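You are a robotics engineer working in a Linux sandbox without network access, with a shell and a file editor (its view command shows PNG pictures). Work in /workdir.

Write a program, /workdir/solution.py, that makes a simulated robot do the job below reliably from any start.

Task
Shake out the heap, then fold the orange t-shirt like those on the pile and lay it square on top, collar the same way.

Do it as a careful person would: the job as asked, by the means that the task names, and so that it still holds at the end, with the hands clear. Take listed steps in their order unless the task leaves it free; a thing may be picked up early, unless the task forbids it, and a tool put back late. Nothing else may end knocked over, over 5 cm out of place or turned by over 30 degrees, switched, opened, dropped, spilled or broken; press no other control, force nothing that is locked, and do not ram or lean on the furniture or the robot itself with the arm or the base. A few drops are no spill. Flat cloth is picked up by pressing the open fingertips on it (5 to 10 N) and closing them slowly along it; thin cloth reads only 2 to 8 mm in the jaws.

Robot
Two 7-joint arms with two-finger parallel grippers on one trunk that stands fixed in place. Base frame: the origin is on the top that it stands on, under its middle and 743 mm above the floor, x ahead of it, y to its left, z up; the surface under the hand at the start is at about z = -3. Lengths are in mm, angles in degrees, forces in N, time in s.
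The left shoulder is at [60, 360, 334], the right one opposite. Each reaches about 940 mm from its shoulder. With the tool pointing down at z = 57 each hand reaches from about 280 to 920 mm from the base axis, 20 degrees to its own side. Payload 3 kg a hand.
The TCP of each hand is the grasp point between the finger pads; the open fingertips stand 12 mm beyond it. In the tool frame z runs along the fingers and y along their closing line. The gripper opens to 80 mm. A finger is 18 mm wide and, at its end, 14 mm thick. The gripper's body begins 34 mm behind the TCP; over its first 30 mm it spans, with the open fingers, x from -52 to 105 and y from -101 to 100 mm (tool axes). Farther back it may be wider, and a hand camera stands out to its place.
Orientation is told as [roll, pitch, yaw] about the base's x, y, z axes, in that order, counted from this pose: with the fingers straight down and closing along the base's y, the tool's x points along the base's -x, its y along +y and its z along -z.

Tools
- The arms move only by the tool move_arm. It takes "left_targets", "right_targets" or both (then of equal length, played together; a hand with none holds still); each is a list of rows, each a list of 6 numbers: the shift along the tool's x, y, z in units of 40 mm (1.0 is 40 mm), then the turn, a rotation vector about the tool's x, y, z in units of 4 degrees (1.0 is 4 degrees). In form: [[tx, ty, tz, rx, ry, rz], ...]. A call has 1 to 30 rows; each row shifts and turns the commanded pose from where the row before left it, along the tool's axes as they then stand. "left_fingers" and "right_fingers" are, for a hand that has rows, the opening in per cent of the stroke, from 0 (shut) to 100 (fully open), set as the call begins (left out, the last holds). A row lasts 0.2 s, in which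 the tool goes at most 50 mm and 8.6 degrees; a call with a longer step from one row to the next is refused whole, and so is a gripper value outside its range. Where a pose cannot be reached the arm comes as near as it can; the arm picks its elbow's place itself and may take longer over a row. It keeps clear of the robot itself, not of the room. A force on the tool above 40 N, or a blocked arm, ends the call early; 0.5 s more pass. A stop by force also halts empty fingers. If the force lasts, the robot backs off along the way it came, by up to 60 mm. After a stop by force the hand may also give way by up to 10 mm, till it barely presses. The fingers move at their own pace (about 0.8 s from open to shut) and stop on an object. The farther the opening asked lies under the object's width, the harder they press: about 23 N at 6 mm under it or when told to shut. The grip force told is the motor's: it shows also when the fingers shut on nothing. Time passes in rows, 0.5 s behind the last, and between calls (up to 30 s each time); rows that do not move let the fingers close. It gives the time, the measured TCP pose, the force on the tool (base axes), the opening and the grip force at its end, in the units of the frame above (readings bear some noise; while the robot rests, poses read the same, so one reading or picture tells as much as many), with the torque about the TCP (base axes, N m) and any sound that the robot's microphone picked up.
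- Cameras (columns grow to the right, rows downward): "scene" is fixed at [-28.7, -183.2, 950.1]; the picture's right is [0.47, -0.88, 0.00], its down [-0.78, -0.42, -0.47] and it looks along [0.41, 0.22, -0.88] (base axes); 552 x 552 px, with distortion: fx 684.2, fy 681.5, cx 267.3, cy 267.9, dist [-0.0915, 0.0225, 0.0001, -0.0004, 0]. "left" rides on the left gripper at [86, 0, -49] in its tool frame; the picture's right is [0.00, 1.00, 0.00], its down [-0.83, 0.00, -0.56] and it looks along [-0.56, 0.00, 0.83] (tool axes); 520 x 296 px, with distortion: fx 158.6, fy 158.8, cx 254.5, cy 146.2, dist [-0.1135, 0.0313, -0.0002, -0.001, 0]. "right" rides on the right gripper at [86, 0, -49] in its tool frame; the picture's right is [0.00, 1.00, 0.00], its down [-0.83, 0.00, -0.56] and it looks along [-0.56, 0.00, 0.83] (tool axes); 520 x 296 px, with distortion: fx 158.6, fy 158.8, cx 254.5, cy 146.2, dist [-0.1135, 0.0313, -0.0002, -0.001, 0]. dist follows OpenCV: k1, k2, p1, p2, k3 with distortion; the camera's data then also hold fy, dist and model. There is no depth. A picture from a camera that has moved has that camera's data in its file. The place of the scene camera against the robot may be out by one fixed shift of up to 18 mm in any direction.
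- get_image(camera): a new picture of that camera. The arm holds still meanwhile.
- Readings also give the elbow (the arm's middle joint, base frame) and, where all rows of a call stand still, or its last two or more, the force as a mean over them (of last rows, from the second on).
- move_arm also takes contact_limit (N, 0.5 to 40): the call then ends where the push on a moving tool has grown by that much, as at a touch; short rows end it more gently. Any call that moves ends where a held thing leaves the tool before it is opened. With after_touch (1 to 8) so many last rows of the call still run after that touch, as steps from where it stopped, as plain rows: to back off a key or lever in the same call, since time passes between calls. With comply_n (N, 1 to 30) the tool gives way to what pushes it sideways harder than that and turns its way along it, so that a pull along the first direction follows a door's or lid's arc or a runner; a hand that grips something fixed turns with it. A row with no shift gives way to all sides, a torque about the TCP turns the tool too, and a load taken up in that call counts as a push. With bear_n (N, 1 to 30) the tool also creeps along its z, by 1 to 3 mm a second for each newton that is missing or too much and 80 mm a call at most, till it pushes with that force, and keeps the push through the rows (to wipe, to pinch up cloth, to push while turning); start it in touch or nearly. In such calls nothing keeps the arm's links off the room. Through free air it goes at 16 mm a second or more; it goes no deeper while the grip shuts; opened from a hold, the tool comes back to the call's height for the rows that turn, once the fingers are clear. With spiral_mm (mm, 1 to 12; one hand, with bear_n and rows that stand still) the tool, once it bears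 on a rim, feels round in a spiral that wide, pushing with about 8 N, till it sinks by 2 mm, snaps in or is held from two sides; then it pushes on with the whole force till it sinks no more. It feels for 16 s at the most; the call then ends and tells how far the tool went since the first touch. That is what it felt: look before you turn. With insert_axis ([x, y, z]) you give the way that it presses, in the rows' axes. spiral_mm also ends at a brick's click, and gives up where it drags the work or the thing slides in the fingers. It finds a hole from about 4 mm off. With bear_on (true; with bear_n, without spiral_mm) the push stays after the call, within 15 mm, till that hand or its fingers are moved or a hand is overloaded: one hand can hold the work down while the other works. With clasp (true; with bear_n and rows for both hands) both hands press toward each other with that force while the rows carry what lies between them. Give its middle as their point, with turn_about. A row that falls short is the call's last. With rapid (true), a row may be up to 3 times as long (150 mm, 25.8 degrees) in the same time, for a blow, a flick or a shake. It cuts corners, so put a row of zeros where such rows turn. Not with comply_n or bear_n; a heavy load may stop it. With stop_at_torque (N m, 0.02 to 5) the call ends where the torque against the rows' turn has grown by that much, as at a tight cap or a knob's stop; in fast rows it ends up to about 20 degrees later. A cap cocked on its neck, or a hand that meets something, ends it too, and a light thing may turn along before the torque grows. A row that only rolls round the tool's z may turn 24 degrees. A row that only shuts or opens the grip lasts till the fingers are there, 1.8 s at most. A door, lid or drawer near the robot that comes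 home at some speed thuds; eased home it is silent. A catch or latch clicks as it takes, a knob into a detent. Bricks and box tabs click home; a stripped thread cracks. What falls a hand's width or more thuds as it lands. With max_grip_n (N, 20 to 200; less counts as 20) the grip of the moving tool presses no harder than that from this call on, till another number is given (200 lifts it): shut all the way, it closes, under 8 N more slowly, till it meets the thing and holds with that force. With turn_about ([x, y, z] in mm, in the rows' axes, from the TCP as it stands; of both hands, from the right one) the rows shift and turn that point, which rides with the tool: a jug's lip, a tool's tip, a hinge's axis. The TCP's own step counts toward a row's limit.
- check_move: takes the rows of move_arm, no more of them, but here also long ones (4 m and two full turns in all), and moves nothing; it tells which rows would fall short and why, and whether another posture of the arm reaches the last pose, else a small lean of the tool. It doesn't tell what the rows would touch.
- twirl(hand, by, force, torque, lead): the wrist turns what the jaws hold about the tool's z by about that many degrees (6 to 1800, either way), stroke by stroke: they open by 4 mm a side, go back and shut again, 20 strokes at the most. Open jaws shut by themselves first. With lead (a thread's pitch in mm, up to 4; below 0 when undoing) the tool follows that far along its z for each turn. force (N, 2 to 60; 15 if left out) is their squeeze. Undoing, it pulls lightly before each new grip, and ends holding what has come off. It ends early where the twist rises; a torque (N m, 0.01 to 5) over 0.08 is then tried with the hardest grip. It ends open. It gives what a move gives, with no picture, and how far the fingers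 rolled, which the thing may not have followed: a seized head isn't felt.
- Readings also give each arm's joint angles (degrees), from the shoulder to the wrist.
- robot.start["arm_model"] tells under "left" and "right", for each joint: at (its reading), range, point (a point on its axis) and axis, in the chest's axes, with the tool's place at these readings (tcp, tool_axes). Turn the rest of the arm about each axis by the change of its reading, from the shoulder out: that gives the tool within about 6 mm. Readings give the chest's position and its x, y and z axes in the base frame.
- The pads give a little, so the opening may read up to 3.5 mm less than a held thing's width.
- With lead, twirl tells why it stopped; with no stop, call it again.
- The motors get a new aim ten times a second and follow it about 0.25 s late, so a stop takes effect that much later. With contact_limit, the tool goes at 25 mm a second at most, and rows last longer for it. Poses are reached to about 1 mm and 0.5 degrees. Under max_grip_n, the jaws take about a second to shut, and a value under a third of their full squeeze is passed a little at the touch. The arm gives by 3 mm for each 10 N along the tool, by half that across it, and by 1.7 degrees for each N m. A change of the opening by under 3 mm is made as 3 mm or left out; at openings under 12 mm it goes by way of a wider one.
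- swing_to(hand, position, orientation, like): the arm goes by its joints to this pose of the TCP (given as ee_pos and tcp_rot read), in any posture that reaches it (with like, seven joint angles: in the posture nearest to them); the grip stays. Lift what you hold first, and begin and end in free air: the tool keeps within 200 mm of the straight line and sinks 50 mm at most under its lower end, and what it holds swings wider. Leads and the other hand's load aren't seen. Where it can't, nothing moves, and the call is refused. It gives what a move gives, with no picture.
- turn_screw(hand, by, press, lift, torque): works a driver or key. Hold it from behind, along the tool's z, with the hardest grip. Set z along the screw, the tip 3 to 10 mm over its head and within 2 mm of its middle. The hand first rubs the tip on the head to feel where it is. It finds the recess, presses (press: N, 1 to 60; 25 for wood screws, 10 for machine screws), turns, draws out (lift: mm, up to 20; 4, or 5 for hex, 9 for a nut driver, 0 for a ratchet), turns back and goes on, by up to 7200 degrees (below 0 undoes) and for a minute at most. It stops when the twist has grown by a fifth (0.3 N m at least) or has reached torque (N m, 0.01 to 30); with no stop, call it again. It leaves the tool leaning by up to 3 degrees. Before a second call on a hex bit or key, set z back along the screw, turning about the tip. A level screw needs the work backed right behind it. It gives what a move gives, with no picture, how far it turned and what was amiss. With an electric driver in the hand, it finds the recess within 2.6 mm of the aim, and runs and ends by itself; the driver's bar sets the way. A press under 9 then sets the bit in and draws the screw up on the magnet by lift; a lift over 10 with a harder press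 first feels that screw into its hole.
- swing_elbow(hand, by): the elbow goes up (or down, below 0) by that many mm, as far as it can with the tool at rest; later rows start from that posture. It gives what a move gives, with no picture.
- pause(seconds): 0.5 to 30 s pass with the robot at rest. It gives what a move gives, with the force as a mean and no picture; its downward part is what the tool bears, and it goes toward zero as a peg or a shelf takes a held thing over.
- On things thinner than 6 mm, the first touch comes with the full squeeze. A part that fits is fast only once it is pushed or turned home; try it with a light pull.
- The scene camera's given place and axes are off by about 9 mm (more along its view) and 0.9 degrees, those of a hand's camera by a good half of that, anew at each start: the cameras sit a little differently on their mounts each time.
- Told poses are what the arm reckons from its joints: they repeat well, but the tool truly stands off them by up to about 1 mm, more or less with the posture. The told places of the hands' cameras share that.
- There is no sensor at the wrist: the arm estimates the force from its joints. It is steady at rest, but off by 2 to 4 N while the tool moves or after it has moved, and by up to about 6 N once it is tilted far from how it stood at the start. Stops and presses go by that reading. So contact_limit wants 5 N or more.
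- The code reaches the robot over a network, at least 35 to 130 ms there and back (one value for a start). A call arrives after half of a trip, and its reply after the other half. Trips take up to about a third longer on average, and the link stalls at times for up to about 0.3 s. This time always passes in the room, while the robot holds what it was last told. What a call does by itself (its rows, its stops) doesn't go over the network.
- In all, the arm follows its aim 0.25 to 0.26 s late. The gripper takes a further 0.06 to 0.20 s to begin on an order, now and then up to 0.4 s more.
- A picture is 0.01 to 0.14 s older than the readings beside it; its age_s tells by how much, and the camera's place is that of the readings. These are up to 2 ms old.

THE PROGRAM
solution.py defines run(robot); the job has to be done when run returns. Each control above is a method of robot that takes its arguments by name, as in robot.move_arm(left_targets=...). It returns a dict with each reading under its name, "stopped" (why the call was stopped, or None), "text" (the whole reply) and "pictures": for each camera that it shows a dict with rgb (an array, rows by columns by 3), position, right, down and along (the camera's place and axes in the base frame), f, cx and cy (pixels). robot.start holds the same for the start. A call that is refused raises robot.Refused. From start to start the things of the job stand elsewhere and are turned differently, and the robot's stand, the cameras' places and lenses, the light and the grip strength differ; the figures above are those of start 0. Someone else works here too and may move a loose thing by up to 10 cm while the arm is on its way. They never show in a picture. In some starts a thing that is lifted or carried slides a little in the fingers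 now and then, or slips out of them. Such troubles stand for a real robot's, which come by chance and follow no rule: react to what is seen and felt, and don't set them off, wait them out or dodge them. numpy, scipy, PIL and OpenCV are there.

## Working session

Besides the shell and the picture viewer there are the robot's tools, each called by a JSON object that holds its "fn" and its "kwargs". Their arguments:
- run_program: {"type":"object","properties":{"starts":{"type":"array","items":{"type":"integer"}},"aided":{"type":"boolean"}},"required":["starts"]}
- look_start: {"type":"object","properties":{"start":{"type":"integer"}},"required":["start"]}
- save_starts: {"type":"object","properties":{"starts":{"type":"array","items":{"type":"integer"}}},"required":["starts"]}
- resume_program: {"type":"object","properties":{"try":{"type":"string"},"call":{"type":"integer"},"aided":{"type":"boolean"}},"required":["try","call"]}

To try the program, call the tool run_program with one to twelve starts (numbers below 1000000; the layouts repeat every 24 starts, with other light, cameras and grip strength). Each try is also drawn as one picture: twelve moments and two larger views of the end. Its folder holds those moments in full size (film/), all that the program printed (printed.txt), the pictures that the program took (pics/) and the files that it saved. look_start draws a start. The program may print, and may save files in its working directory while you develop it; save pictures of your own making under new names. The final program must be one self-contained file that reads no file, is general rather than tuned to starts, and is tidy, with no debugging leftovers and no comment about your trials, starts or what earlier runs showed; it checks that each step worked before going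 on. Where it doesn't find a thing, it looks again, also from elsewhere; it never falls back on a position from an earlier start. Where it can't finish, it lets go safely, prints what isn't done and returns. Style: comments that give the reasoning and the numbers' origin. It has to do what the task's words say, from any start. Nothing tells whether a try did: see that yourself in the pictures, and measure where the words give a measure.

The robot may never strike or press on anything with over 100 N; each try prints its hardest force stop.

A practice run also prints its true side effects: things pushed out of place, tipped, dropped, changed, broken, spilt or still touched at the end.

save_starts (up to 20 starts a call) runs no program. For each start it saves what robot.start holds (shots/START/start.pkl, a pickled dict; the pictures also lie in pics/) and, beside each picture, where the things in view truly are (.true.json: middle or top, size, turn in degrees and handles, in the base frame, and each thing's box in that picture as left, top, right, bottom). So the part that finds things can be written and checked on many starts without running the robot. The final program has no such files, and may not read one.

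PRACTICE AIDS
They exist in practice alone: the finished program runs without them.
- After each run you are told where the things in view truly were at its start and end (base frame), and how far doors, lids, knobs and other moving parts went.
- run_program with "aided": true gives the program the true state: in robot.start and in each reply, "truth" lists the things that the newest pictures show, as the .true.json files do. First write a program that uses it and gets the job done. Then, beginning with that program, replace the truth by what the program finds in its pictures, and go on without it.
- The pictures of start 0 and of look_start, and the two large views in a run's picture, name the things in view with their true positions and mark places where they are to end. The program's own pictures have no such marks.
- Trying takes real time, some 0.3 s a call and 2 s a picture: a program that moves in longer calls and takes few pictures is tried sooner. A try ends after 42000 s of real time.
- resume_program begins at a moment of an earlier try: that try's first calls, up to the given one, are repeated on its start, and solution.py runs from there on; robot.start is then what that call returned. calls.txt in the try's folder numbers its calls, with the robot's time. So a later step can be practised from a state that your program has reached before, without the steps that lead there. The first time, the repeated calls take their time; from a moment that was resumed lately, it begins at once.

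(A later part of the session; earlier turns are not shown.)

```bash
cd /workdir && cat > dev/t52.py <<'EOF'
# collect all stands seen: start -> table, pile, heap
import sys,pickle,glob,json; sys.path.insert(0,'/workdir/dev')
from sol import *
base=pickle.load(open('/workdir/dev/lay.pkl','rb')); L={}
def things(n):
    o={}
    for f in glob.glob(f'/workdir/shots/{n}/pics/*.true.json'):
        for t in json.load(open(f))['things']: o['heap' if t['name'][0]=='o' else 'pile' if t['centre'][2]>15 else 'low']=t
    return o
for n in range(24): L[n]=(*base[n],things(n)['heap']['centre'][:2])
tot=0
for n in range(300,340):
    a,b=things(n),things(n%24); tot+=1
    if 'pile' not in a or 'pile' not in b: print(n,'no pile'); continue
    A,B=(Frame(t['pile']['centre'][:2],t['pile']['yaw']) for t in (a,b))
    if norm(A.origin-B.origin)<30: continue
    h=B.to_local(b['heap']['centre'][:2]); A=min((A,A.moved((0,0),180)),key=lambda F:norm(F.to_base(h)-a['heap']['centre'][:2]))
    T,P=(A.moved(*B.offset_of(Frame(*x))) for x in (base[n%24][:2],base[n%24][2:])); L[n]=(T.origin,T.angle,P.origin,P.angle,a['heap']['centre'][:2])
for f in sorted(glob.glob('/workdir/runs/0[34]*/look01.pkl')):
    n=int(f.split('start')[1].split('/')[0].split('_')[0])
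    if n<24 or f.split('/')[3][:3] not in('038','041','042','043','045'): continue
    d=pickle.load(open(f,'rb')); tot+=1
    if norm(d['pile'][0]-base[n%24][2])>30: L[n]=(*d['table'],*d['pile'],d['truth']['shirt']['centre'][:2])
pickle.dump(L,open('/workdir/dev/lay2.pkl','wb'))
print(tot)
for n in sorted(L):
    if n>23: print(n,n%24,np.int32(L[n][2]),int(wrap(L[n][3])),np.int32(L[n][4]),end=' | ')
EOF
python3 dev/t52.py
cat > /tmp/e.py <<'EOF'
import sys; sys.path.insert(0,'/workdir/dev')
from ed import *
sub('/workdir/dev/simhook.py',"to,ta,po,pa=pickle.load(open('/workdir/dev/lay.pkl','rb'))[startno()%24]","to,ta,po,pa,c=pickle.load(open('/workdir/dev/lay2.pkl','rb'))[startno()]")
between('/workdir/dev/simhook.py',"    import json; c=json","    ST.update(pts=c+","")
# --- lays
sub(P,'''    def holding(self, holds, places):
        holds = in_places(holds, places)
        reach = np.max([self.margin(ways) for ways in self.manned(holds)], axis=0)
        return np.minimum(self.fingers(holds[..., 0, :, :]).min(-1), reach)
''','''    def reaching(self, holds, places):
        return np.max([self.margin(ways) for ways in self.manned(in_places(holds, places))], axis=0)

    def holding(self, holds, places):
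        return np.minimum(self.fingers(in_places(holds[0], places)).min(-1), self.reaching(holds, places))

    def laying(self, length, width, places):
        """The merit of places for hands that come down to them, a width apart, with cloth of a length."""
        behind = np.array([0, 0.5, 1]) * (length + DRAG)
        return self.reaching(hold(abreast(np.outer(behind, (-1, 0)), 0, width), 23 + 0.9 * behind, [0] * 3), places)
''')
sub(P,'''        [room.holding(pinch_at(*pair), places) for pair in next_grips], axis=0))''','''        [room.holding(pinch_at(*pair), places) for pair in next_grips] + [2 * room.laying(320, DIAGONAL, places)], axis=0))''')
sub(P,'''EDGES = ((("hem", -1), ("hem", 1), 180, 0),''','''EDGES = ((("hem", -1), ("hem", 1), 180, 20),''')
sub(P,"cost += np.maximum(norm(points - aims) - 15, 0).sum() / 3","cost += np.maximum(norm(points - aims) - 15, 0).sum() / 3 + 45 * doubled.any()")
EOF
python3 /tmp/e.py; bash dev/build.sh; OMP_NUM_THREADS=1 python3 dev/t50.py runs/045_start396/look02.pkl runs/045_start396/look04.pkl runs/038_start36/look02.pkl
```

```text
302 no pile
303 no pile
304 no pile
305 no pile
306 no pile
308 no pile
310 no pile
312 no pile
314 no pile
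317 no pile
318 no pile
323 no pile
326 no pile
327 no pile
328 no pile
329 no pile
330 no pile
332 no pile
333 no pile
334 no pile
338 no pile
100
24 0 [383 280] 168 [ 351 -211] | 25 1 [588 271] 154 [230  45] | 32 8 [398 358] -169 [162  37] | 36 12 [503  90] 146 [ 140 -102] | 40 16 [-223 -211] -53 [195  28] | 48 0 [382 283] 167 [ 351 -211] | 162 18 [ 22 -50] -106 [296  52] | 192 0 [382 284] 167 [ 351 -211] | 352 16 [-226 -214] -54 [195  28] | 378 18 [ 12 -49] -106 [296  52] | 396 12 [501  88] 146 [ 140 -102] | 401 17 [635 351] 141 [136 138] | 416 8 [397 357] -169 [162  37] | 431 23 [-153 -117] -51 [232  48] | -38 -33 arms@3=-72 mastR@10=-9 farl@8=26 | arms@4=-4 mastR@5=4 jointL@3=13 {'right': (array([ -60., -135.]), array([129., 171.])), 'left': (array([ 404., -422.]), array([ 593., -115.]))}
-41 -36 arms@3=-72 mastR@3=-2 farl@8=26 | arms@4=-6 mastR@5=1 farl@9=36 {'right': (array([ -60., -126.]), array([137., 175.])), 'left': (array([ 396., -424.]), array([ 593., -122.]))}
-42 -30 arms@3=-73 mastR@10=-24 farl@7=19 | arms@3=-3 mastR@5=5 jointL@3=17 {'right': (array([ -55., -156.]), array([126., 155.])), 'left': (array([ 417., -430.]), array([ 597., -118.]))}
-68 -98 arms@8=-78 mastR@6=2 mastL@6=35 | arms@7=-30 mastL@8=-6 mastR@8=13 {'right': (array([ -7., 252.]), array([353., 268.])), 'left': (array([  17., -292.]), array([ 377., -277.]))}
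-68 -94 arms@5=-71 mastR@6=-2 mastL@6=48 | arms@8=-32 mastL@8=12 mastR@8=17 {'right': (array([ -8., 243.]), array([351., 268.])), 'left': (array([  31., -301.]), array([ 390., -275.]))}
flat -6.420259230142589 [150.   3. 309.]
-15 -17 mastR@9=-2 piler@0=25 farl@8=26 | arms@7=9 mastR@7=12 piler@0=25 {'right': (array([ -60., -126.]), array([137., 175.])), 'left': (array([ 396., -424.]), array([ 593., -122.]))}
-20 -15 mastR@10=-9 arms@12=24 piler@0=25 | mastR@9=10 arms@7=13 piler@0=25 {'right': (array([ -60., -135.]), array([129., 171.])), 'left': (array([ 404., -422.]), array([ 593., -115.]))}
-25 -18 mastR@10=-10 arms@12=13 piler@0=25 | mastR@9=5 arms@7=13 piler@0=25 {'right': (array([ -64., -134.]), array([120., 175.])), 'left': (array([ 403., -413.]), array([ 588., -105.]))}
-33 -35 jointL@12=-27 mastL@7=-11 nearl@12=-8 | mastL@9=2 jointL@12=15 nearl@9=16 {'left': (array([ -60., -135.]), array([129., 171.])), 'right': (array([ 404., -422.]), array([ 593., -115.]))}
-34 -33 jointL@12=-26 mastL@7=-16 nearl@12=-8 | mastL@9=2 nearl@9=11 jointL@9=11 {'left': (array([ -60., -126.]), array([137., 175.])), 'right': (array([ 396., -424.]), array([ 593., -122.]))}
flat -6.420259230142589 [150.   3. 309.]
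-35 -49 arms@3=-68 mastR@10=-21 farl@8=26 | arms@4=-6 mastR@5=-1 farl@3=-1 {'right': (array([ -62., -148.]), array([118., 164.])), 'left': (array([ 410., -420.]), array([ 590., -108.]))}
-35 -50 arms@3=-67 mastR@10=-27 farl@7=23 | arms@3=-11 mastR@5=0 farl@3=2 {'right': (array([ -58., -157.]), array([120., 156.])), 'left': (array([ 416., -426.]), array([ 594., -113.]))}
-36 -37 arms@3=-68 mastR@10=-22 farl@8=26 | arms@4=-7 mastR@9=-2 farl@4=34 {'right': (array([ -67., -145.]), array([116., 165.])), 'left': (array([ 402., -422.]), array([ 585., -111.]))}
-67 -93 arms@8=-83 mastL@6=19 mastR@0=19 | arms@5=-26 mastR@8=2 piler@10=14 {'right': (array([  2., 276.]), array([362., 276.])), 'left': (array([   2., -268.]), array([ 362., -268.]))}
-72 -82 arms@5=-77 mastL@6=-5 mastR@0=19 | arms@8=-43 piler@11=-0 mastR@8=8 {'right': (array([ 14., 312.]), array([374., 295.])), 'left': (array([ -11., -233.]), array([ 349., -249.]))}
flat -6.328086512454464 [234. 316.  40.]
```

View /workdir/view/a.jpg

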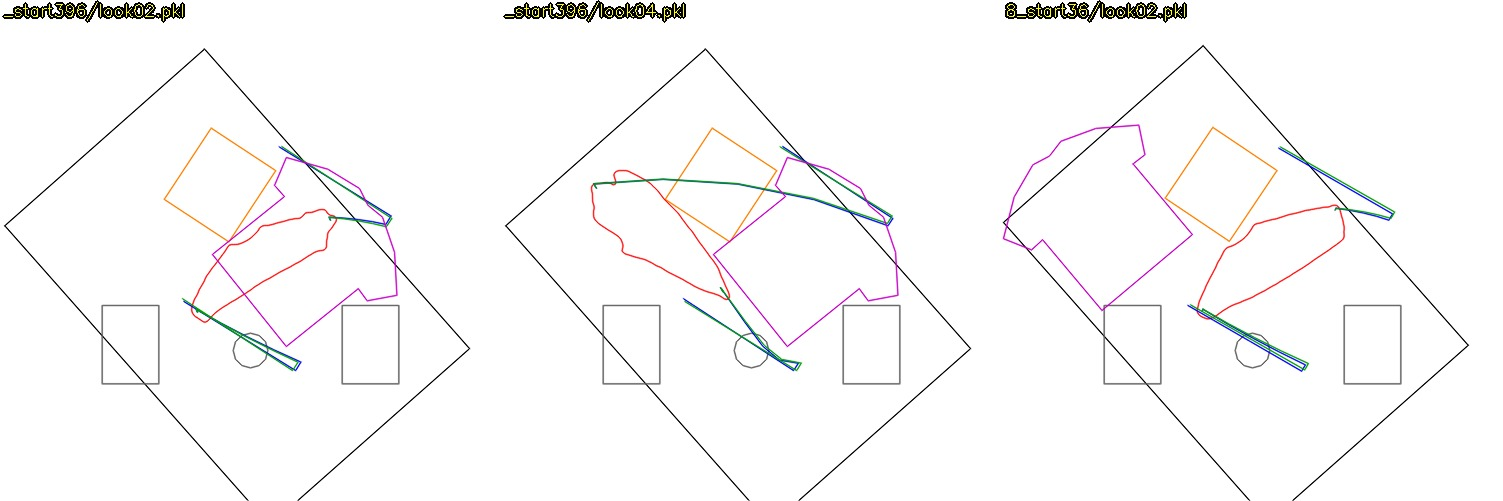

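```bash
cd /workdir && cat > /tmp/e.py <<'EOF'
import sys; sys.path.insert(0,'/workdir/dev')
from ed import *
between(P,"        behind = np.array([0, 0.5, 1])","\n    def places",'''        behind = np.linspace(0, length + DRAG, 6)
        return self.reaching(hold(abreast(np.outer(behind, (-1, 0)), 0, width), 23 + 0.9 * behind, 0 * behind), places)
''')
sub(P,"reach = room.margin({hand: way[:, 2:] for hand, way in ways.items()})","reach = room.margin({hand: along_way(way, [*range(2, 13), 8.3, 8.7, 9.5]) for hand, way in ways.items()})")
EOF
python3 /tmp/e.py; bash dev/build.sh; OMP_NUM_THREADS=1 python3 dev/t50.py runs/045_start396/look02.pkl runs/045_start396/look04.pkl runs/038_start36/look02.pkl | sed 's/array//g'; python3 -c "
import pickle
for f in ('043_start378','042_start162'):
    d=pickle.load(open('runs/'+f+'/look02.pkl','rb'));print(d['pile'],d['truth'].get('pile',{}).get('centre'))"
```

```text
-54 -39 arms@3=-71 mastR@9=-8 farl@8=27 | arms@4=-5 mastR@5=-0 farl@4=35 {'right': (([ -69., -121.]), ([134., 177.])), 'left': (([ 382., -428.]), ([ 584., -130.]))}
-56 -47 arms@3=-71 mastR@9=-16 farl@8=26 | arms@4=-7 mastR@7=-0 farl@4=28 {'right': (([ -69., -105.]), ([145., 185.])), 'left': (([ 369., -429.]), ([ 583., -140.]))}
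-57 -40 arms@3=-72 mastR@9=-8 farl@8=26 | arms@4=-3 mastR@5=0 farl@9=34 {'right': (([ -64., -117.]), ([142., 178.])), 'left': (([ 383., -429.]), ([ 589., -133.]))}
-79 -91 arms@6=-71 mastR@6=-1 piler@11=52 | arms@7=-34 mastR@6=10 mastL@8=15 {'right': (([ -6., 238.]), ([352., 277.])), 'left': (([  51., -304.]), ([ 409., -265.]))}
-82 -92 arms@5=-70 mastR@6=4 piler@11=52 | arms@7=-33 mastR@6=15 mastL@8=15 {'right': (([ -0., 244.]), ([359., 275.])), 'left': (([  48., -299.]), ([ 407., -267.]))}
flat -6.420259230142589 [150.   3. 309.]
-39 -33 jointL@12=-28 mastL@6=-16 nearl@12=-10 | mastL@9=6 nearl@9=14 jointL@9=14 {'left': (([ -69., -121.]), ([134., 177.])), 'right': (([ 382., -428.]), ([ 584., -130.]))}
-46 -34 jointL@12=-24 mastL@6=-20 nearl@12=-6 | mastL@9=2 nearl@9=12 jointL@9=12 {'left': (([ -64., -117.]), ([142., 178.])), 'right': (([ 383., -429.]), ([ 589., -133.]))}
-49 -31 jointL@12=-30 mastL@6=-22 nearl@12=-12 | mastL@9=6 jointL@12=15 nearl@9=16 {'left': (([ -73., -107.]), ([139., 184.])), 'right': (([ 368., -428.]), ([ 580., -137.]))}
-58 -15 mastR@9=-8 piler@0=25 farl@8=27 | mastR@9=11 arms@9=15 nearr@8=16 {'right': (([ -69., -121.]), ([134., 177.])), 'left': (([ 382., -428.]), ([ 584., -130.]))}
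-59 -29 mastR@9=-16 piler@0=25 farl@8=26 | mastR@7=1 arms@7=3 jointL@7=13 {'right': (([ -69., -105.]), ([145., 185.])), 'left': (([ 369., -429.]), ([ 583., -140.]))}
flat -6.420259230142589 [150.   3. 309.]
-53 -49 arms@3=-75 mastR@9=-18 farl@8=27 | arms@4=-7 mastR@7=-5 farl@5=29 {'right': (([-66., -99.]), ([148., 190.])), 'left': (([ 372., -423.]), ([ 586., -134.]))}
-55 -40 arms@3=-72 mastR@3=-4 farl@8=26 | arms@4=-8 mastR@5=-1 farl@4=21 {'right': (([ -63., -126.]), ([137., 173.])), 'left': (([ 389., -430.]), ([ 590., -131.]))}
-56 -39 arms@3=-72 mastR@3=-3 farl@8=26 | arms@3=-8 mastR@5=-0 farl@4=21 {'right': (([ -61., -126.]), ([136., 175.])), 'left': (([ 394., -425.]), ([ 592., -124.]))}
-81 -19 jointR@12=-32 mastL@11=-25 nearr@12=-14 | mastL@12=-0 jointL@11=8 jointR@12=13 {'right': (([ 569., -184.]), ([ 265., -376.])), 'left': (([279., 277.]), ([-26.,  85.]))}
-82 -92 arms@5=-52 mastR@11=-30 farl@12=24 | mastR@11=-30 arms@7=-29 farl@12=34 {'left': (([ 564., -137.]), ([ 290., -370.])), 'right': (([211., 278.]), ([-63.,  45.]))}
flat -6.328086512454464 [234. 316.  40.]
(array([ 12.69703574, -49.41474499]), 253.6977130830539) [-196.0, -147.0, 28.0]
(array([ 22.38232126, -50.09522657]), 253.53473485532356) [-196.0, -147.0, 28.0]
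```

View /workdir/view/a.jpg

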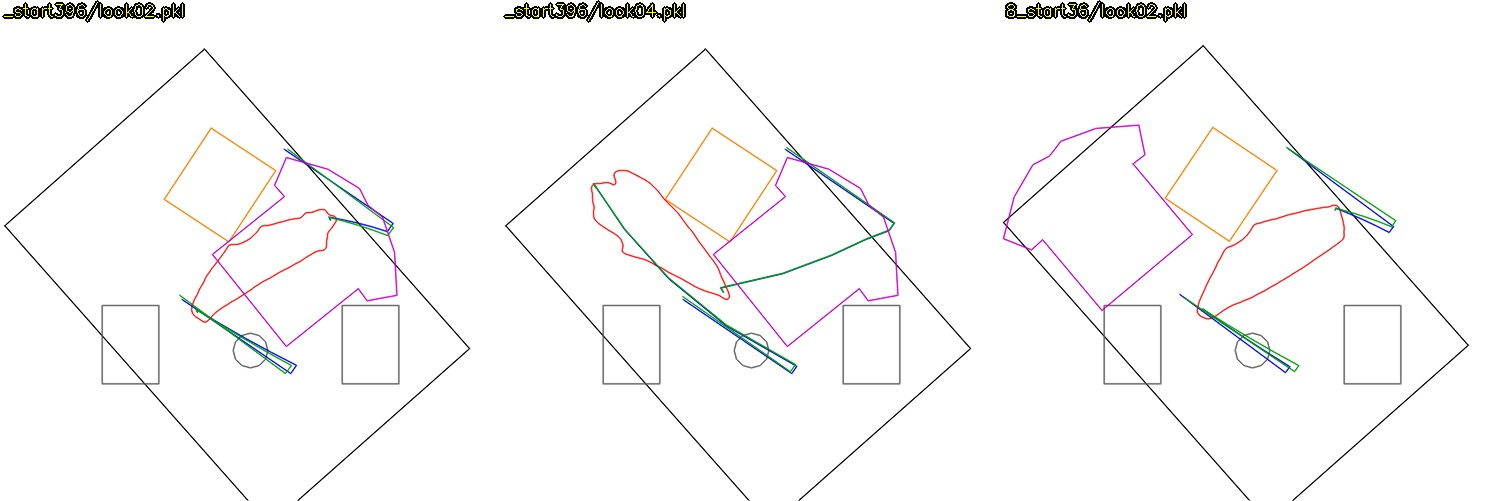

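```bash
cd /workdir && cat > /tmp/e.py <<'EOF'
import sys; sys.path.insert(0,'/workdir/dev')
from ed import *
sub(P,'''def best_places(rate, fresh):''','''def best_by_heading(places, merits, sector, count):
    """The indices of the best few places in each sector of headings."""
    order = np.argsort(-merits)
    sectors = places[order, 2] % 360 // sector
    return np.concatenate([order[sectors == k][:count] for k in np.unique(sectors)])


def best_places(rate, fresh):''')
sub(P,'''        order, sector = np.argsort(-merits), places[:, 2] % 360 // 10
        keep = np.concatenate([order[sector[order] == k][:6] for k in range(36)])
''','''        keep = best_by_heading(places, merits, 10, 6)
''')
sub(P,"for k in np.argsort(-scores)[:3] if reach[k] > -50]","for k in best_by_heading(places, scores, 15, 1) if reach[k] > -50]")
sub(P,"2 * room.laying(320","3 * room.laying(320")
sub(S,'''    return Cloth(grid, mask, orange, on_table) if mask.sum() * grid.cell ** 2 > 100 * 100 else None''',
'''    if mask.sum() * grid.cell ** 2 > 100 * 100:
        return Cloth(grid, mask, orange, np.minimum(on_table, BRINK / 2 - grid.depth_in(hidden)))''')
sub(S,"# Where the outline runs along the table's edge, more cloth may hang down out of sight.","# Where the outline runs along the table's edge or the pile, more cloth may be out of sight.")
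sub(P,"(1 / 4, 1 / 16, 0)","(1 / 4, 1 / 10, 0)")
sub(J,"self.get_ready(plans, -50)","self.get_ready(plans, -30 - 8 * slides)")
# --- drags and tugs
between(P,"    if not drags:\n","\n\ndef pull_plans",'''    plans = []
    for cost, path in (min(own, key=lambda drag: drag[0]) for _, own in itertools.groupby(drags, lambda drag: drag[1][0, 0])):
        # Held lower, the drooping corners would catch on the pile's edge and push it along.
        lift = np.minimum(np.where(shares < 0.5, 1 / 3, 0.7 * (1 - shares)) * norm(path[-1] - path[0]), 50)
        plans += pull_plans(room, path, ON_PILE + lift, packet.angle, 3 * cost)
    return plans
''')
sub(P,'''def pull_plans(room, path, heights, first, last):
    """One hand pinches an edge of the packet and takes it along a path; first and last point inward from that edge."""
    floor = room.floor(path[0])''','''def pull_plans(room, path, heights, first, cost):
    """One hand pinches the packet's folded edge and takes it along a path, from a first heading to the pile's."""
    floor, last = room.floor(path[0]), room.pile.angle''')
sub(P,'''    return [(room.margin(ways), ways) for ways in room.manned(holds)]


def tug_plans''','''    return [(min(room.margin(ways), AMPLE) - cost, ways) for ways in room.manned(holds)]


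def tug_plans''')
sub(P,'"""One hand draws that corner of the folded edge outward which lies farthest within the pile\'s."""','"""One hand draws a corner of the folded edge outward, if it can the one that lies farthest within the pile\'s."""')
between(P,"    lacks = np.maximum((length / 2 - 5",None,'''    lacks = np.maximum((length / 2 - 5, CREASE - 13) - corners * outward, 0)      # the corners are round
    log('TUG', corners.ravel(), lacks.ravel())
    plans = []
    for corner, lack, out in zip(corners, lacks, outward):
        start = Frame(pile.to_base(corner), packet.angle).to_base(-out * (END_BITE / 2 - 3, 17))
        path = start + np.outer((0, 0.5, 1), pile.to_base(lack * out) - pile.origin)
        if norm(lack) > 10:
            plans += pull_plans(room, path, ON_PILE + np.array([8, 12, 0]), packet.angle, -4 * norm(lack))
    return plans
''')
sub(P,"GRIP = 60\n","GRIP = 68                         # from the middle; held farther out, the side flaps would be drawn open\n")
between(J,"    def insist_on(","    def take_off",'''    def insist_on(self, excess, slack=0):
        """Check the measures of a neat shirt; gives a fault that is within the allowance, if there is one."""
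        log('FAULTS', {k[-12:]: round(v) for k, v in excess.items()})
        worst = max(excess, key=excess.get)
        if excess[worst] > self.allowance + slack:
            raise Trouble(f"the folded shirt {worst}")
        return worst if excess[worst] > 0 else None

    def off_square(self, cloth, packet):
        """How far the packet's worst edge or corner lies from the pile's."""
        outline = self.room.pile.to_local(cloth.edge)
        extents = np.array([outline.max(0), -outline.min(0)])
        return max(abs(extents - np.divide(PILE_SIZE, 2)).max(), misplacement(packet, self.room.pile))

    def stack(self, guess):
        """Bring the packet onto the pile and draw it square; gives any slight fault that is left."""
        cloth, packet, excess = self.inspect(guess)
        self.insist_on(excess, 4)         # it settles as it is carried
        tugs = 0
        for tries in range(1, 9):
            guess = packet
            with self.attempt("Stacking"):
                if misplacement(packet, self.room.pile) > 45:
                    guess = self.bring_nearer(packet, tries)
                elif self.off_square(cloth, packet) > SQUARE + 2 * tugs and tugs < 3:     # each tug loosens the folds
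                    guess, tugs = self.pull(tug_plans(self.room, cloth, packet)) or self.drag(packet), tugs + 1
                else:
                    guess = None
            if not guess:
                break
            cloth, packet, excess = self.inspect(guess)
            log('STACK', guess.offset_of(packet), self.room.pile.offset_of(packet), misplacement(packet, self.room.pile), [round(v) for v in excess.values()])
        self.result = cloth, packet
        return self.insist_on({**excess, "is not square on the pile": self.off_square(cloth, packet) - LEEWAY})

''')
sub(J,"NEAT, SQUARE = 24, 16","NEAT, SQUARE = 24, 17")
sub(J,'''        job.work()
        print("The shirt is folded and lies on the pile.")''','''        fault = job.work()
        print(f"Not quite done: the folded shirt {fault}" if fault else "The shirt is folded and lies on the pile.")''')
sub(J,"ROUNDS, ALLOWANCES = 9, (0,)","ROUNDS, ALLOWANCES = 14, (0, 0, 2, 6, 25)")
sub(J,'''and ranked(drag_plans(room, room.before_pile), 0))''','''and ranked(drag_plans(room, room.before_pile), -3))''')
sub(R,'''    return {"is not of the pile's size": abs(np.ptp(outline, axis=0) - PILE_SIZE).max() - LEEWAY,''','''    size = np.ptp(outline, axis=0) + (0 if floor else (4, 15))        # it spreads as it is carried to the pile
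    return {"is not of the pile's size": abs(size - PILE_SIZE).max() - LEEWAY,''')
EOF
python3 /tmp/e.py; bash dev/build.sh; cat src/30_vision.py
```

```text
# ---------------------------------------------------------------- pictures

# For one material, red - green rises and falls again as the light grows, because the cameras
# compress highlights. This is that curve for wood, over the green value. Measured against it,
# a material reads about the same in light and shadow, and the cloth 1.8 times the table.
WOOD_CURVE = ((15, 30, 60, 90, 120, 150, 180, 210, 235, 255), (10, 18, 26, 34, 38, 35, 30, 25, 17, 10))
CLOTH_OVER_TABLE = 1.8

# Where a true-mounted hand camera sees the open fingertips (column of the inner edge, row of
# the top edge; the mean over many mountings), and how far they are along its view.
FINGERTIP_PIXELS = np.array([[193.9, 197.05], [315.1, 197.05]])
FINGERTIP_DEPTH = 97.0


def smoothed(picture):
    return cv2.GaussianBlur(np.float32(picture["rgb"]), (0, 0), 0.7)


def undistort(picture, pixels):
    matrix = np.array([[picture["f"], 0, picture["cx"]], [0, picture["fy"], picture["cy"]], [0, 0, 1]])
    return cv2.undistortPoints(np.float64(pixels)[:, None], matrix, np.float64(picture["dist"]))[:, 0]


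class HandCamera:
    """A hand camera's mounting error, blind pixels and table colour, from its own pictures."""

    def __init__(self, pictures):
        # The hand is grey in every picture; all else is wood-coloured in at least one.
        colour = np.max([rgb[..., 0] - rgb[..., 2] for rgb in map(smoothed, pictures)], axis=0)
        tips = np.array([self._fingertip(colour, *tip) for tip in FINGERTIP_PIXELS])
        if np.abs(tips - FINGERTIP_PIXELS).max() > 24 or abs(tips[0, 1] - tips[1, 1]) > 6:
            tips = FINGERTIP_PIXELS
        # The fingertips are so near that they show the camera's shift, hardly its tilt.
        due, seen = (undistort(pictures[0], t) for t in (FINGERTIP_PIXELS, tips))
        depth = FINGERTIP_DEPTH * np.ptp(due[:, 0]) / np.ptp(seen[:, 0])
        self.shift = FINGERTIP_DEPTH * np.append(due.mean(0), 1) - depth * np.append(seen.mean(0), 1)

        blind = np.zeros(colour.shape, np.uint8)
        finger = np.array([[7, -7], [-32, -7], [-130, 95], [-25, 95], [7, 40]])
        for tip, mirror in zip(tips, (1, -1)):
            cv2.fillPoly(blind, [np.int32(tip + finger * [mirror, 1])], 1)
        body = np.flatnonzero(np.median(colour[225:, 215:295], axis=1)
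                              < 0.65 * np.median(colour[180:220, 215:295]))
        blind[225 + (body[0] if len(body) else 70) - 12:] = 1
        self.blind = blind > 0

        # The robot stands on the table, so there is table between and before its arms' feet.
        ahead = Grid((250, 0), 220, 10).xy
        self.table_colour = 1
        self.table_colour = np.nanmedian([View(p, self).on_plane("redness", ahead, 0) for p in pictures])

    @staticmethod
    def _fingertip(colour, column, row, zoom=4):
        inward = 1 if column < colour.shape[1] / 2 else -1
        left, top = int(column - 15 * inward - 40), int(row - 26)
        window = cv2.resize(colour[top:top + 70, left:left + 80], None, fx=zoom, fy=zoom)
        grey = window < np.percentile(window, [6, 60]).mean()
        rows, columns = np.nonzero(largest_part(opened(grey, 4 * zoom + 1)))
        if not len(rows):
            return np.zeros(2)
        edge = columns.max() if inward > 0 else columns.min()
        return np.array([left, top]) + (np.array([edge, rows.min()]) + 0.5) / zoom - 0.5


class View:
    """One picture of a hand camera, to be read at places in the base frame."""

    def __init__(self, picture, camera):
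        self.picture, self.camera = picture, camera
        self.axes = np.array([picture[k] for k in ("right", "down", "along")], float)
        self.position = picture["position"] + camera.shift @ self.axes
        rgb = smoothed(picture)
        rgb[camera.blind] = np.nan
        red, green, blue = np.moveaxis(rgb, -1, 0)
        # Where red clips, it is guessed from green and blue, by a line through bright cloth, wood and white.
        trust = np.interp(red, (246, 253), (1, 0.1))
        red += (1 - trust) * np.maximum(green + 1.2 * (green - blue) - 25 - red, 0)
        redness = (red - green) / np.interp(green, *WOOD_CURVE)
        # Hue tells cloth from wood less clearly than redness does, but sheen doesn't change it.
        hue = (red - green) / np.maximum(red - blue + 12, 25) + 0.0012 * np.maximum(green, 90)
        # The grain is the fine pattern of cloth and wood, equally strong all over the picture.
        grain = np.log(smoothed(picture)[..., 1] + 20)
        grain -= cv2.GaussianBlur(grain, (0, 0), 3)
        grain = np.where(camera.blind, np.nan, grain / np.sqrt(cv2.GaussianBlur(grain ** 2, (0, 0), 3) + 1e-5))
        self.layers = {
            "green": green, "redness": redness, "hue": hue, "trust": trust, "grain": grain,
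            # 1 on cloth, 0 on the table, about -0.5 on the floor, -1.3 on grey, less on blue
            "orange": (redness / camera.table_colour - 1) / (CLOTH_OVER_TABLE - 1),
        }

    def learn_wood(self, xy, z, bare):
        """Measure colours against this picture's own bare table, at each brightness."""
        bare = bare & (self.on_plane("orange", xy, z) > -0.6)
        levels = np.int32(self.on_plane("green", xy, z)[bare] / 8)
        known = np.flatnonzero(np.bincount(levels) > 30)
        if len(known):
            wood = {name: np.interp(self.layers["green"], 8 * known + 4,
                                    ndimage.median(self.on_plane(name, xy, z)[bare], levels, known))
                    for name in ("redness", "hue")}
            # Flat cloth is 0.55 redder than wood, and 0.11 farther in hue.
            redness, hue, trust = (self.layers[name] for name in ("redness", "hue", "trust"))
            self.layers["orange"] = ((redness / wood["redness"] - 1) / 0.55
                                     + trust * np.maximum(hue - wood["hue"], -0.11) / 0.11) / (1 + trust)

    def on_plane(self, layer, xy, z):
        """A layer's values at these places and heights; NaN where they aren't seen."""
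        picture = self.picture
        ray = (xy - self.position[:2]) @ self.axes[:, :2].T + np.multiply.outer(z - self.position[2], self.axes[:, 2])
        depth = np.maximum(ray[..., 2], 1)
        x, y = ray[..., 0] / depth, ray[..., 1] / depth
        k1, k2, p1, p2, k3 = picture["dist"]
        r2 = x * x + y * y
        bulge = 1 + r2 * (k1 + r2 * (k2 + r2 * k3))
        column = (x * bulge + 2 * p1 * x * y + p2 * (r2 + 2 * x * x)) * picture["f"] + picture["cx"]
        row = (y * bulge + p1 * (r2 + 2 * y * y) + 2 * p2 * x * y) * picture["fy"] + picture["cy"]
        column, row = (np.float32(np.clip(v, -9, 9999)) for v in (column, row))
        return cv2.remap(np.float32(self.layers[layer]), column, row, cv2.INTER_LINEAR,
                         borderMode=cv2.BORDER_CONSTANT, borderValue=np.nan)


def fused(views, xy, z):
    """How orange these places are by all views together; NaN where none shows them."""
    orange, trust = (np.array([view.on_plane(layer, xy, z) for view in views]) for layer in ("orange", "trust"))
    weight = np.nansum(trust * np.isfinite(orange), 0)
    return np.nansum(trust * np.clip(orange, -1, 0.8), 0) / np.where(weight > 0, weight, np.nan)


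def mean_seen(maps, unseen=0.0):
    """The mean of several maps over those that show each place."""
    count = np.isfinite(maps).sum(0)
    return np.where(count, np.nansum(maps, 0) / np.maximum(count, 1), unseen)


def best_match(grid, values, pattern, reach, angles):
    """The frame in which pattern(local places) agrees best with a map, and how well."""
    patch = Grid((0, 0), grid.cell * round(reach / grid.cell), grid.cell)
    found = []
    for angle in angles:
        kernel = np.float32(pattern(Frame((0, 0), angle).to_local(patch.xy)))
        score = cv2.filter2D(np.float32(values), -1, kernel, borderType=cv2.BORDER_CONSTANT)
        best = np.unravel_index(score.argmax(), score.shape)
        found.append((Frame(grid.xy[best], angle), score[best]))
    return max(found, key=lambda match: match[1])


def depth_in_box(local, size):
    return (np.asarray(size) / 2 - np.abs(local)).min(-1)


# ---------------------------------------------------------------- table and pile

TABLE_SIZE = (1200, 800)          # measured in top-down maps


def find_table(views):
    """The table top: wood just inside its edges and something else just outside."""
    grid = Grid((250, 0), 1100, 10)
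    maps = np.array([view.on_plane("orange", grid.xy, 0) for view in views])
    maps[maps < -0.95] = np.nan       # the grey robot hides what is behind it
    wood = mean_seen(np.clip(maps + 0.3, -0.25, 0.25))

    def edges(local):
        depth = depth_in_box(local, TABLE_SIZE)
        return np.clip(depth / 10, -1, 1) * (np.abs(depth) < 50) + 0.15 * (depth > 0)

    rough, _ = best_match(grid, wood, edges, 800, range(0, 180, 4))
    return best_match(grid, wood, edges, 800, rough.angle + np.arange(-3, 3.1, 0.75))[0]


# The folded shirts on the pile, in the frame of the top one (x toward the collar).
PILE_SIZE = (244, 215)
PILE_OUTLINE = box(-122, 134, -116, 116)      # with the shirt below, which lies a little askew
PILE_HEIGHT = 42
DISC, DISC_RADIUS = np.array([-22, 6]), 23.5  # the print: a white disc over three blue bars
BARS = ((-40, 53), (-57, 37), (-73, 21))      # each bar's x from the disc, and its half length
PRINT_MIDDLE, PRINT_REACH = DISC - (26, 0), 66


def ink(local):
    x, y = np.moveaxis(local - DISC, -1, 0)
    return np.any([np.hypot(x, y) < DISC_RADIUS] + [(abs(x - at) < 4.5) & (abs(y) < half) for at, half in BARS], 0)


def print_pattern(local):
    """Weights that set the print against the cloth about it."""
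    inked = ink(local)
    plain = (abs(local - PRINT_MIDDLE).max(-1) < PRINT_REACH) & ~inked
    return plain / plain.sum() - inked / inked.sum()


def find_print(views, z, guess, reach=110):
    """The frame of a folded shirt within reach of a guess, by its print; None if that isn't seen."""
    def orange(xy):
        return mean_seen(np.clip([view.on_plane("orange", xy, z) for view in views], -1.3, 0.6), 0.6)

    grid = Grid(guess.origin, reach + 110, 4)
    rough, _ = best_match(grid, orange(grid.xy) - 0.6, print_pattern, 132, guess.angle + np.arange(-42, 43, 6))
    local = Grid(PRINT_MIDDLE, PRINT_REACH, 2).xy

    def unlike(place, blur):
        maps = (ndimage.gaussian_filter(np.float32(m), blur).ravel() for m in (ink(local), orange(Frame.at(place).to_base(local))))
        return np.dot(*(unit(m - m.mean()) for m in maps))

    place = rough.place
    for blur in (4, 1.5):
        fit = optimize.minimize(unlike, place, blur, "Nelder-Mead",
                                options={"initial_simplex": place + 5 * np.eye(4, 3), "xatol": 0.1})
        place = fit.x
    seen = np.isfinite(fused(views, Frame.at(place).to_base(local), z)).mean()
    near = norm(place[:2] - guess.origin) < reach + 20 and abs(place[2] - guess.angle) < 50
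    return Frame.at(place) if fit.fun < -0.65 and seen > 0.8 and near else None


def find_pile(views, table, table_z):
    """The top shirt of the pile, roughly: a cloth rectangle that bears the print."""
    grid = Grid(table.origin, 760, 6)
    allowed = depth_in_box(table.to_local(grid.xy), TABLE_SIZE) > -20
    maps = np.array([view.on_plane("orange", grid.xy, table_z + PILE_HEIGHT) for view in views])
    for layer in maps:
        cloth = ndimage.binary_fill_holes(ndimage.binary_closing(layer > 0.45, iterations=2))
        layer[(layer < -0.6) & ~cloth] = np.nan       # grey that is not the print: the robot
    orange = np.where(allowed, mean_seen(np.clip(maps, -1, 1)), 0)

    def pile(local):
        depth = depth_in_box(local, PILE_SIZE) - 8
        inside, outside = (depth > 0) & (depth < 35), (depth < 0) & (depth > -35)
        return inside / inside.sum() - 0.5 * outside / outside.sum() + 0.6 * print_pattern(local)

    return best_match(grid, orange, pile, 210, range(0, 360, 10))[0]
```

```bash
cd /workdir && ls runs/043_start378/pics | head -16 | tr '\n' ' '; sed -n 1,30p dev/geo.py | cut -c1-200; grep "\] pile" runs/043_start378/log.txt | head -5; grep -c . runs/04[45]_start*/printed.txt | head -30 | tr '\n' ' '
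```

```text
000_left.json 000_left.png 000_right.json 000_right.png 000_scene.json 000_scene.png 004_left.json 004_left.png 005_right.json 005_right.png 010_left.json 010_left.png 011_right.json 011_right.png 016_left.json 016_left.png import numpy as np, cv2
def project(pic, P):
    P=np.asarray(P,float); d=P-np.asarray(pic['position'])
    z=d@np.asarray(pic['along']); zz=np.maximum(z,1e-6)
    x=d@np.asarray(pic['right'])/zz; y=d@np.asarray(pic['down'])/zz
    k1,k2,p1,p2,k3=pic['dist']; r2=x*x+y*y
    g=1+r2*(k1+r2*(k2+r2*k3))
    u=(x*g+2*p1*x*y+p2*(r2+2*x*x))*pic['f']+pic['cx']
    v=(y*g+p1*(r2+2*y*y)+2*p2*x*y)*pic['fy']+pic['cy']
    return np.stack([u,v],-1), z
def ortho(pic, x0,x1,y0,y1,res,z=0):
    X,Y=np.meshgrid(np.arange(x1,x0,-res),np.arange(y1,y0,-res),indexing='ij')
    uv,d=project(pic,np.stack([X,Y,np.full(X.shape,z)],-1))
    h,w=pic['rgb'].shape[:2]
    ok=(d>1)&(uv[...,0]>=0)&(uv[...,0]<=w-1)&(uv[...,1]>=0)&(uv[...,1]<=h-1)
    uv=np.clip(uv,-10,5000).astype(np.float32)
    im=cv2.remap(pic['rgb'],uv[...,0],uv[...,1],cv2.INTER_CUBIC)
    im[~ok]=0
    return im,ok
import json,glob
def load(f):
    f=f[:-4] if f.endswith('.png') else f
    p=json.load(open(f+'.json')); p={k:(np.array(v) if isinstance(v,list) else v) for k,v in p.items()}
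    p['rgb']=cv2.imread(f+'.png')[...,::-1].copy(); return p
def survey(s):
    d=glob.glob(f'/workdir/runs/00[67]_start{s}')[0]
    return [load(f) for f in sorted(glob.glob(d+'/pics/*.png'))[3:]]
[28s] pile (array([126.7, 195.3]), -75.03394071615722)
[395s] pile None
[720s] pile None
[987s] pile None
[988s] eased 0 [] ['left'] [0. 0. 0.] pilel@1=47 jointL@1=71 nearl@1=92
runs/044_start1/printed.txt:2 runs/044_start10/printed.txt:2 runs/044_start11/printed.txt:2 runs/044_start14/printed.txt:2 runs/044_start15/printed.txt:2 runs/044_start16/printed.txt:2 runs/044_start17/printed.txt:2 runs/044_start18/printed.txt:2 runs/044_start22/printed.txt:2 runs/044_start5/printed.txt:4 runs/044_start7/printed.txt:2 runs/044_start9/printed.txt:2 runs/045_start385/printed.txt:2 runs/045_start386/printed.txt:1 runs/045_start388/printed.txt:1 runs/045_start396/printed.txt:1 runs/045_start401/printed.txt:1 runs/045_start404/printed.txt:1 runs/045_start411/printed.txt:1 runs/045_start414/printed.txt:1 runs/045_start416/printed.txt:3 runs/045_start421/printed.txt:2 runs/045_start422/printed.txt:1 runs/045_start431/printed.txt:1 
```

```bash
cd /workdir && export OMP_NUM_THREADS=1 OPENBLAS_NUM_THREADS=1; timeout 570 python3 dev/sim.py 396 36 24 25 32 40 401 431 1 4 6 13 2>&1 | cut -c1-250
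```

```text
396 20s T9 E-57 G-39d sm24 sm33 G-12d fo-8 sl-25 fo-17 sl-22 sl-27 fo-21 pu-69
36 33s T7 E-50 G-64d fo-8 sl-31 sl-22 sl-23 fo-21 sl-58 sl-32 sl-34 sl-31 sl-33 fo-33 pu-84
24 10s T40 E30 G21d fo18 fo-5 sl-36 fo3 _c-5
25 13s T22 E-34 G4d sm33 sm33 fo13 fo-8 sl-11 sl10 fo16 sl-71 _c-5
32 17s T13 E7 G-19d fo19 sl17 fo19 sl-2 fo20 _c-2
40 52s T21 E33 G34d fo31 sl1 fo21 sl-39 fo21 _c-47
401 13s T-5 E13 G10d fo10 sl13 sl12 fo8 sl-12 fo12 sl-76 _c-3
431 39s T38 E29 G31d fo19 fo-11 sl-34 fo21 _c-14 pu144
1 13s T35 E3 G4d fo-1 sl-16 fo-17 sl-11 fo7 sl-80 _c-6
4 61s T23 E-30 G6d fo-1 fo-8 sl14 fo17 _c-9
6 13s T29 E-25 G-50s fo-8 sl11 fo19 sl-79 sl-71 fo-10 sl-54 _c-3
13 13s T25 E1 G-8d fo19 sl4 fo13 sl-32 fo0 _c-3 pu73
```

```bash
cd /workdir && python3 - <<'EOF'
import sys; sys.path.insert(0,'/workdir/dev')
from ed import *
H='/workdir/dev/h2.py'
import shutil; shutil.copy(H,'/workdir/dev/h2_push.py')
between(H,"GRIP=(60","def quad","")
between(H,"def push(",None,"ALLOWANCES=(0,10)\n")
EOF
bash dev/build.sh dev/hook.py dev/h2.py; rm -rf /tmp/src046; cp -r src /tmp/src046; python3 -m pyflakes solution.py 2>/dev/null | head
```

```text
(no output)
```

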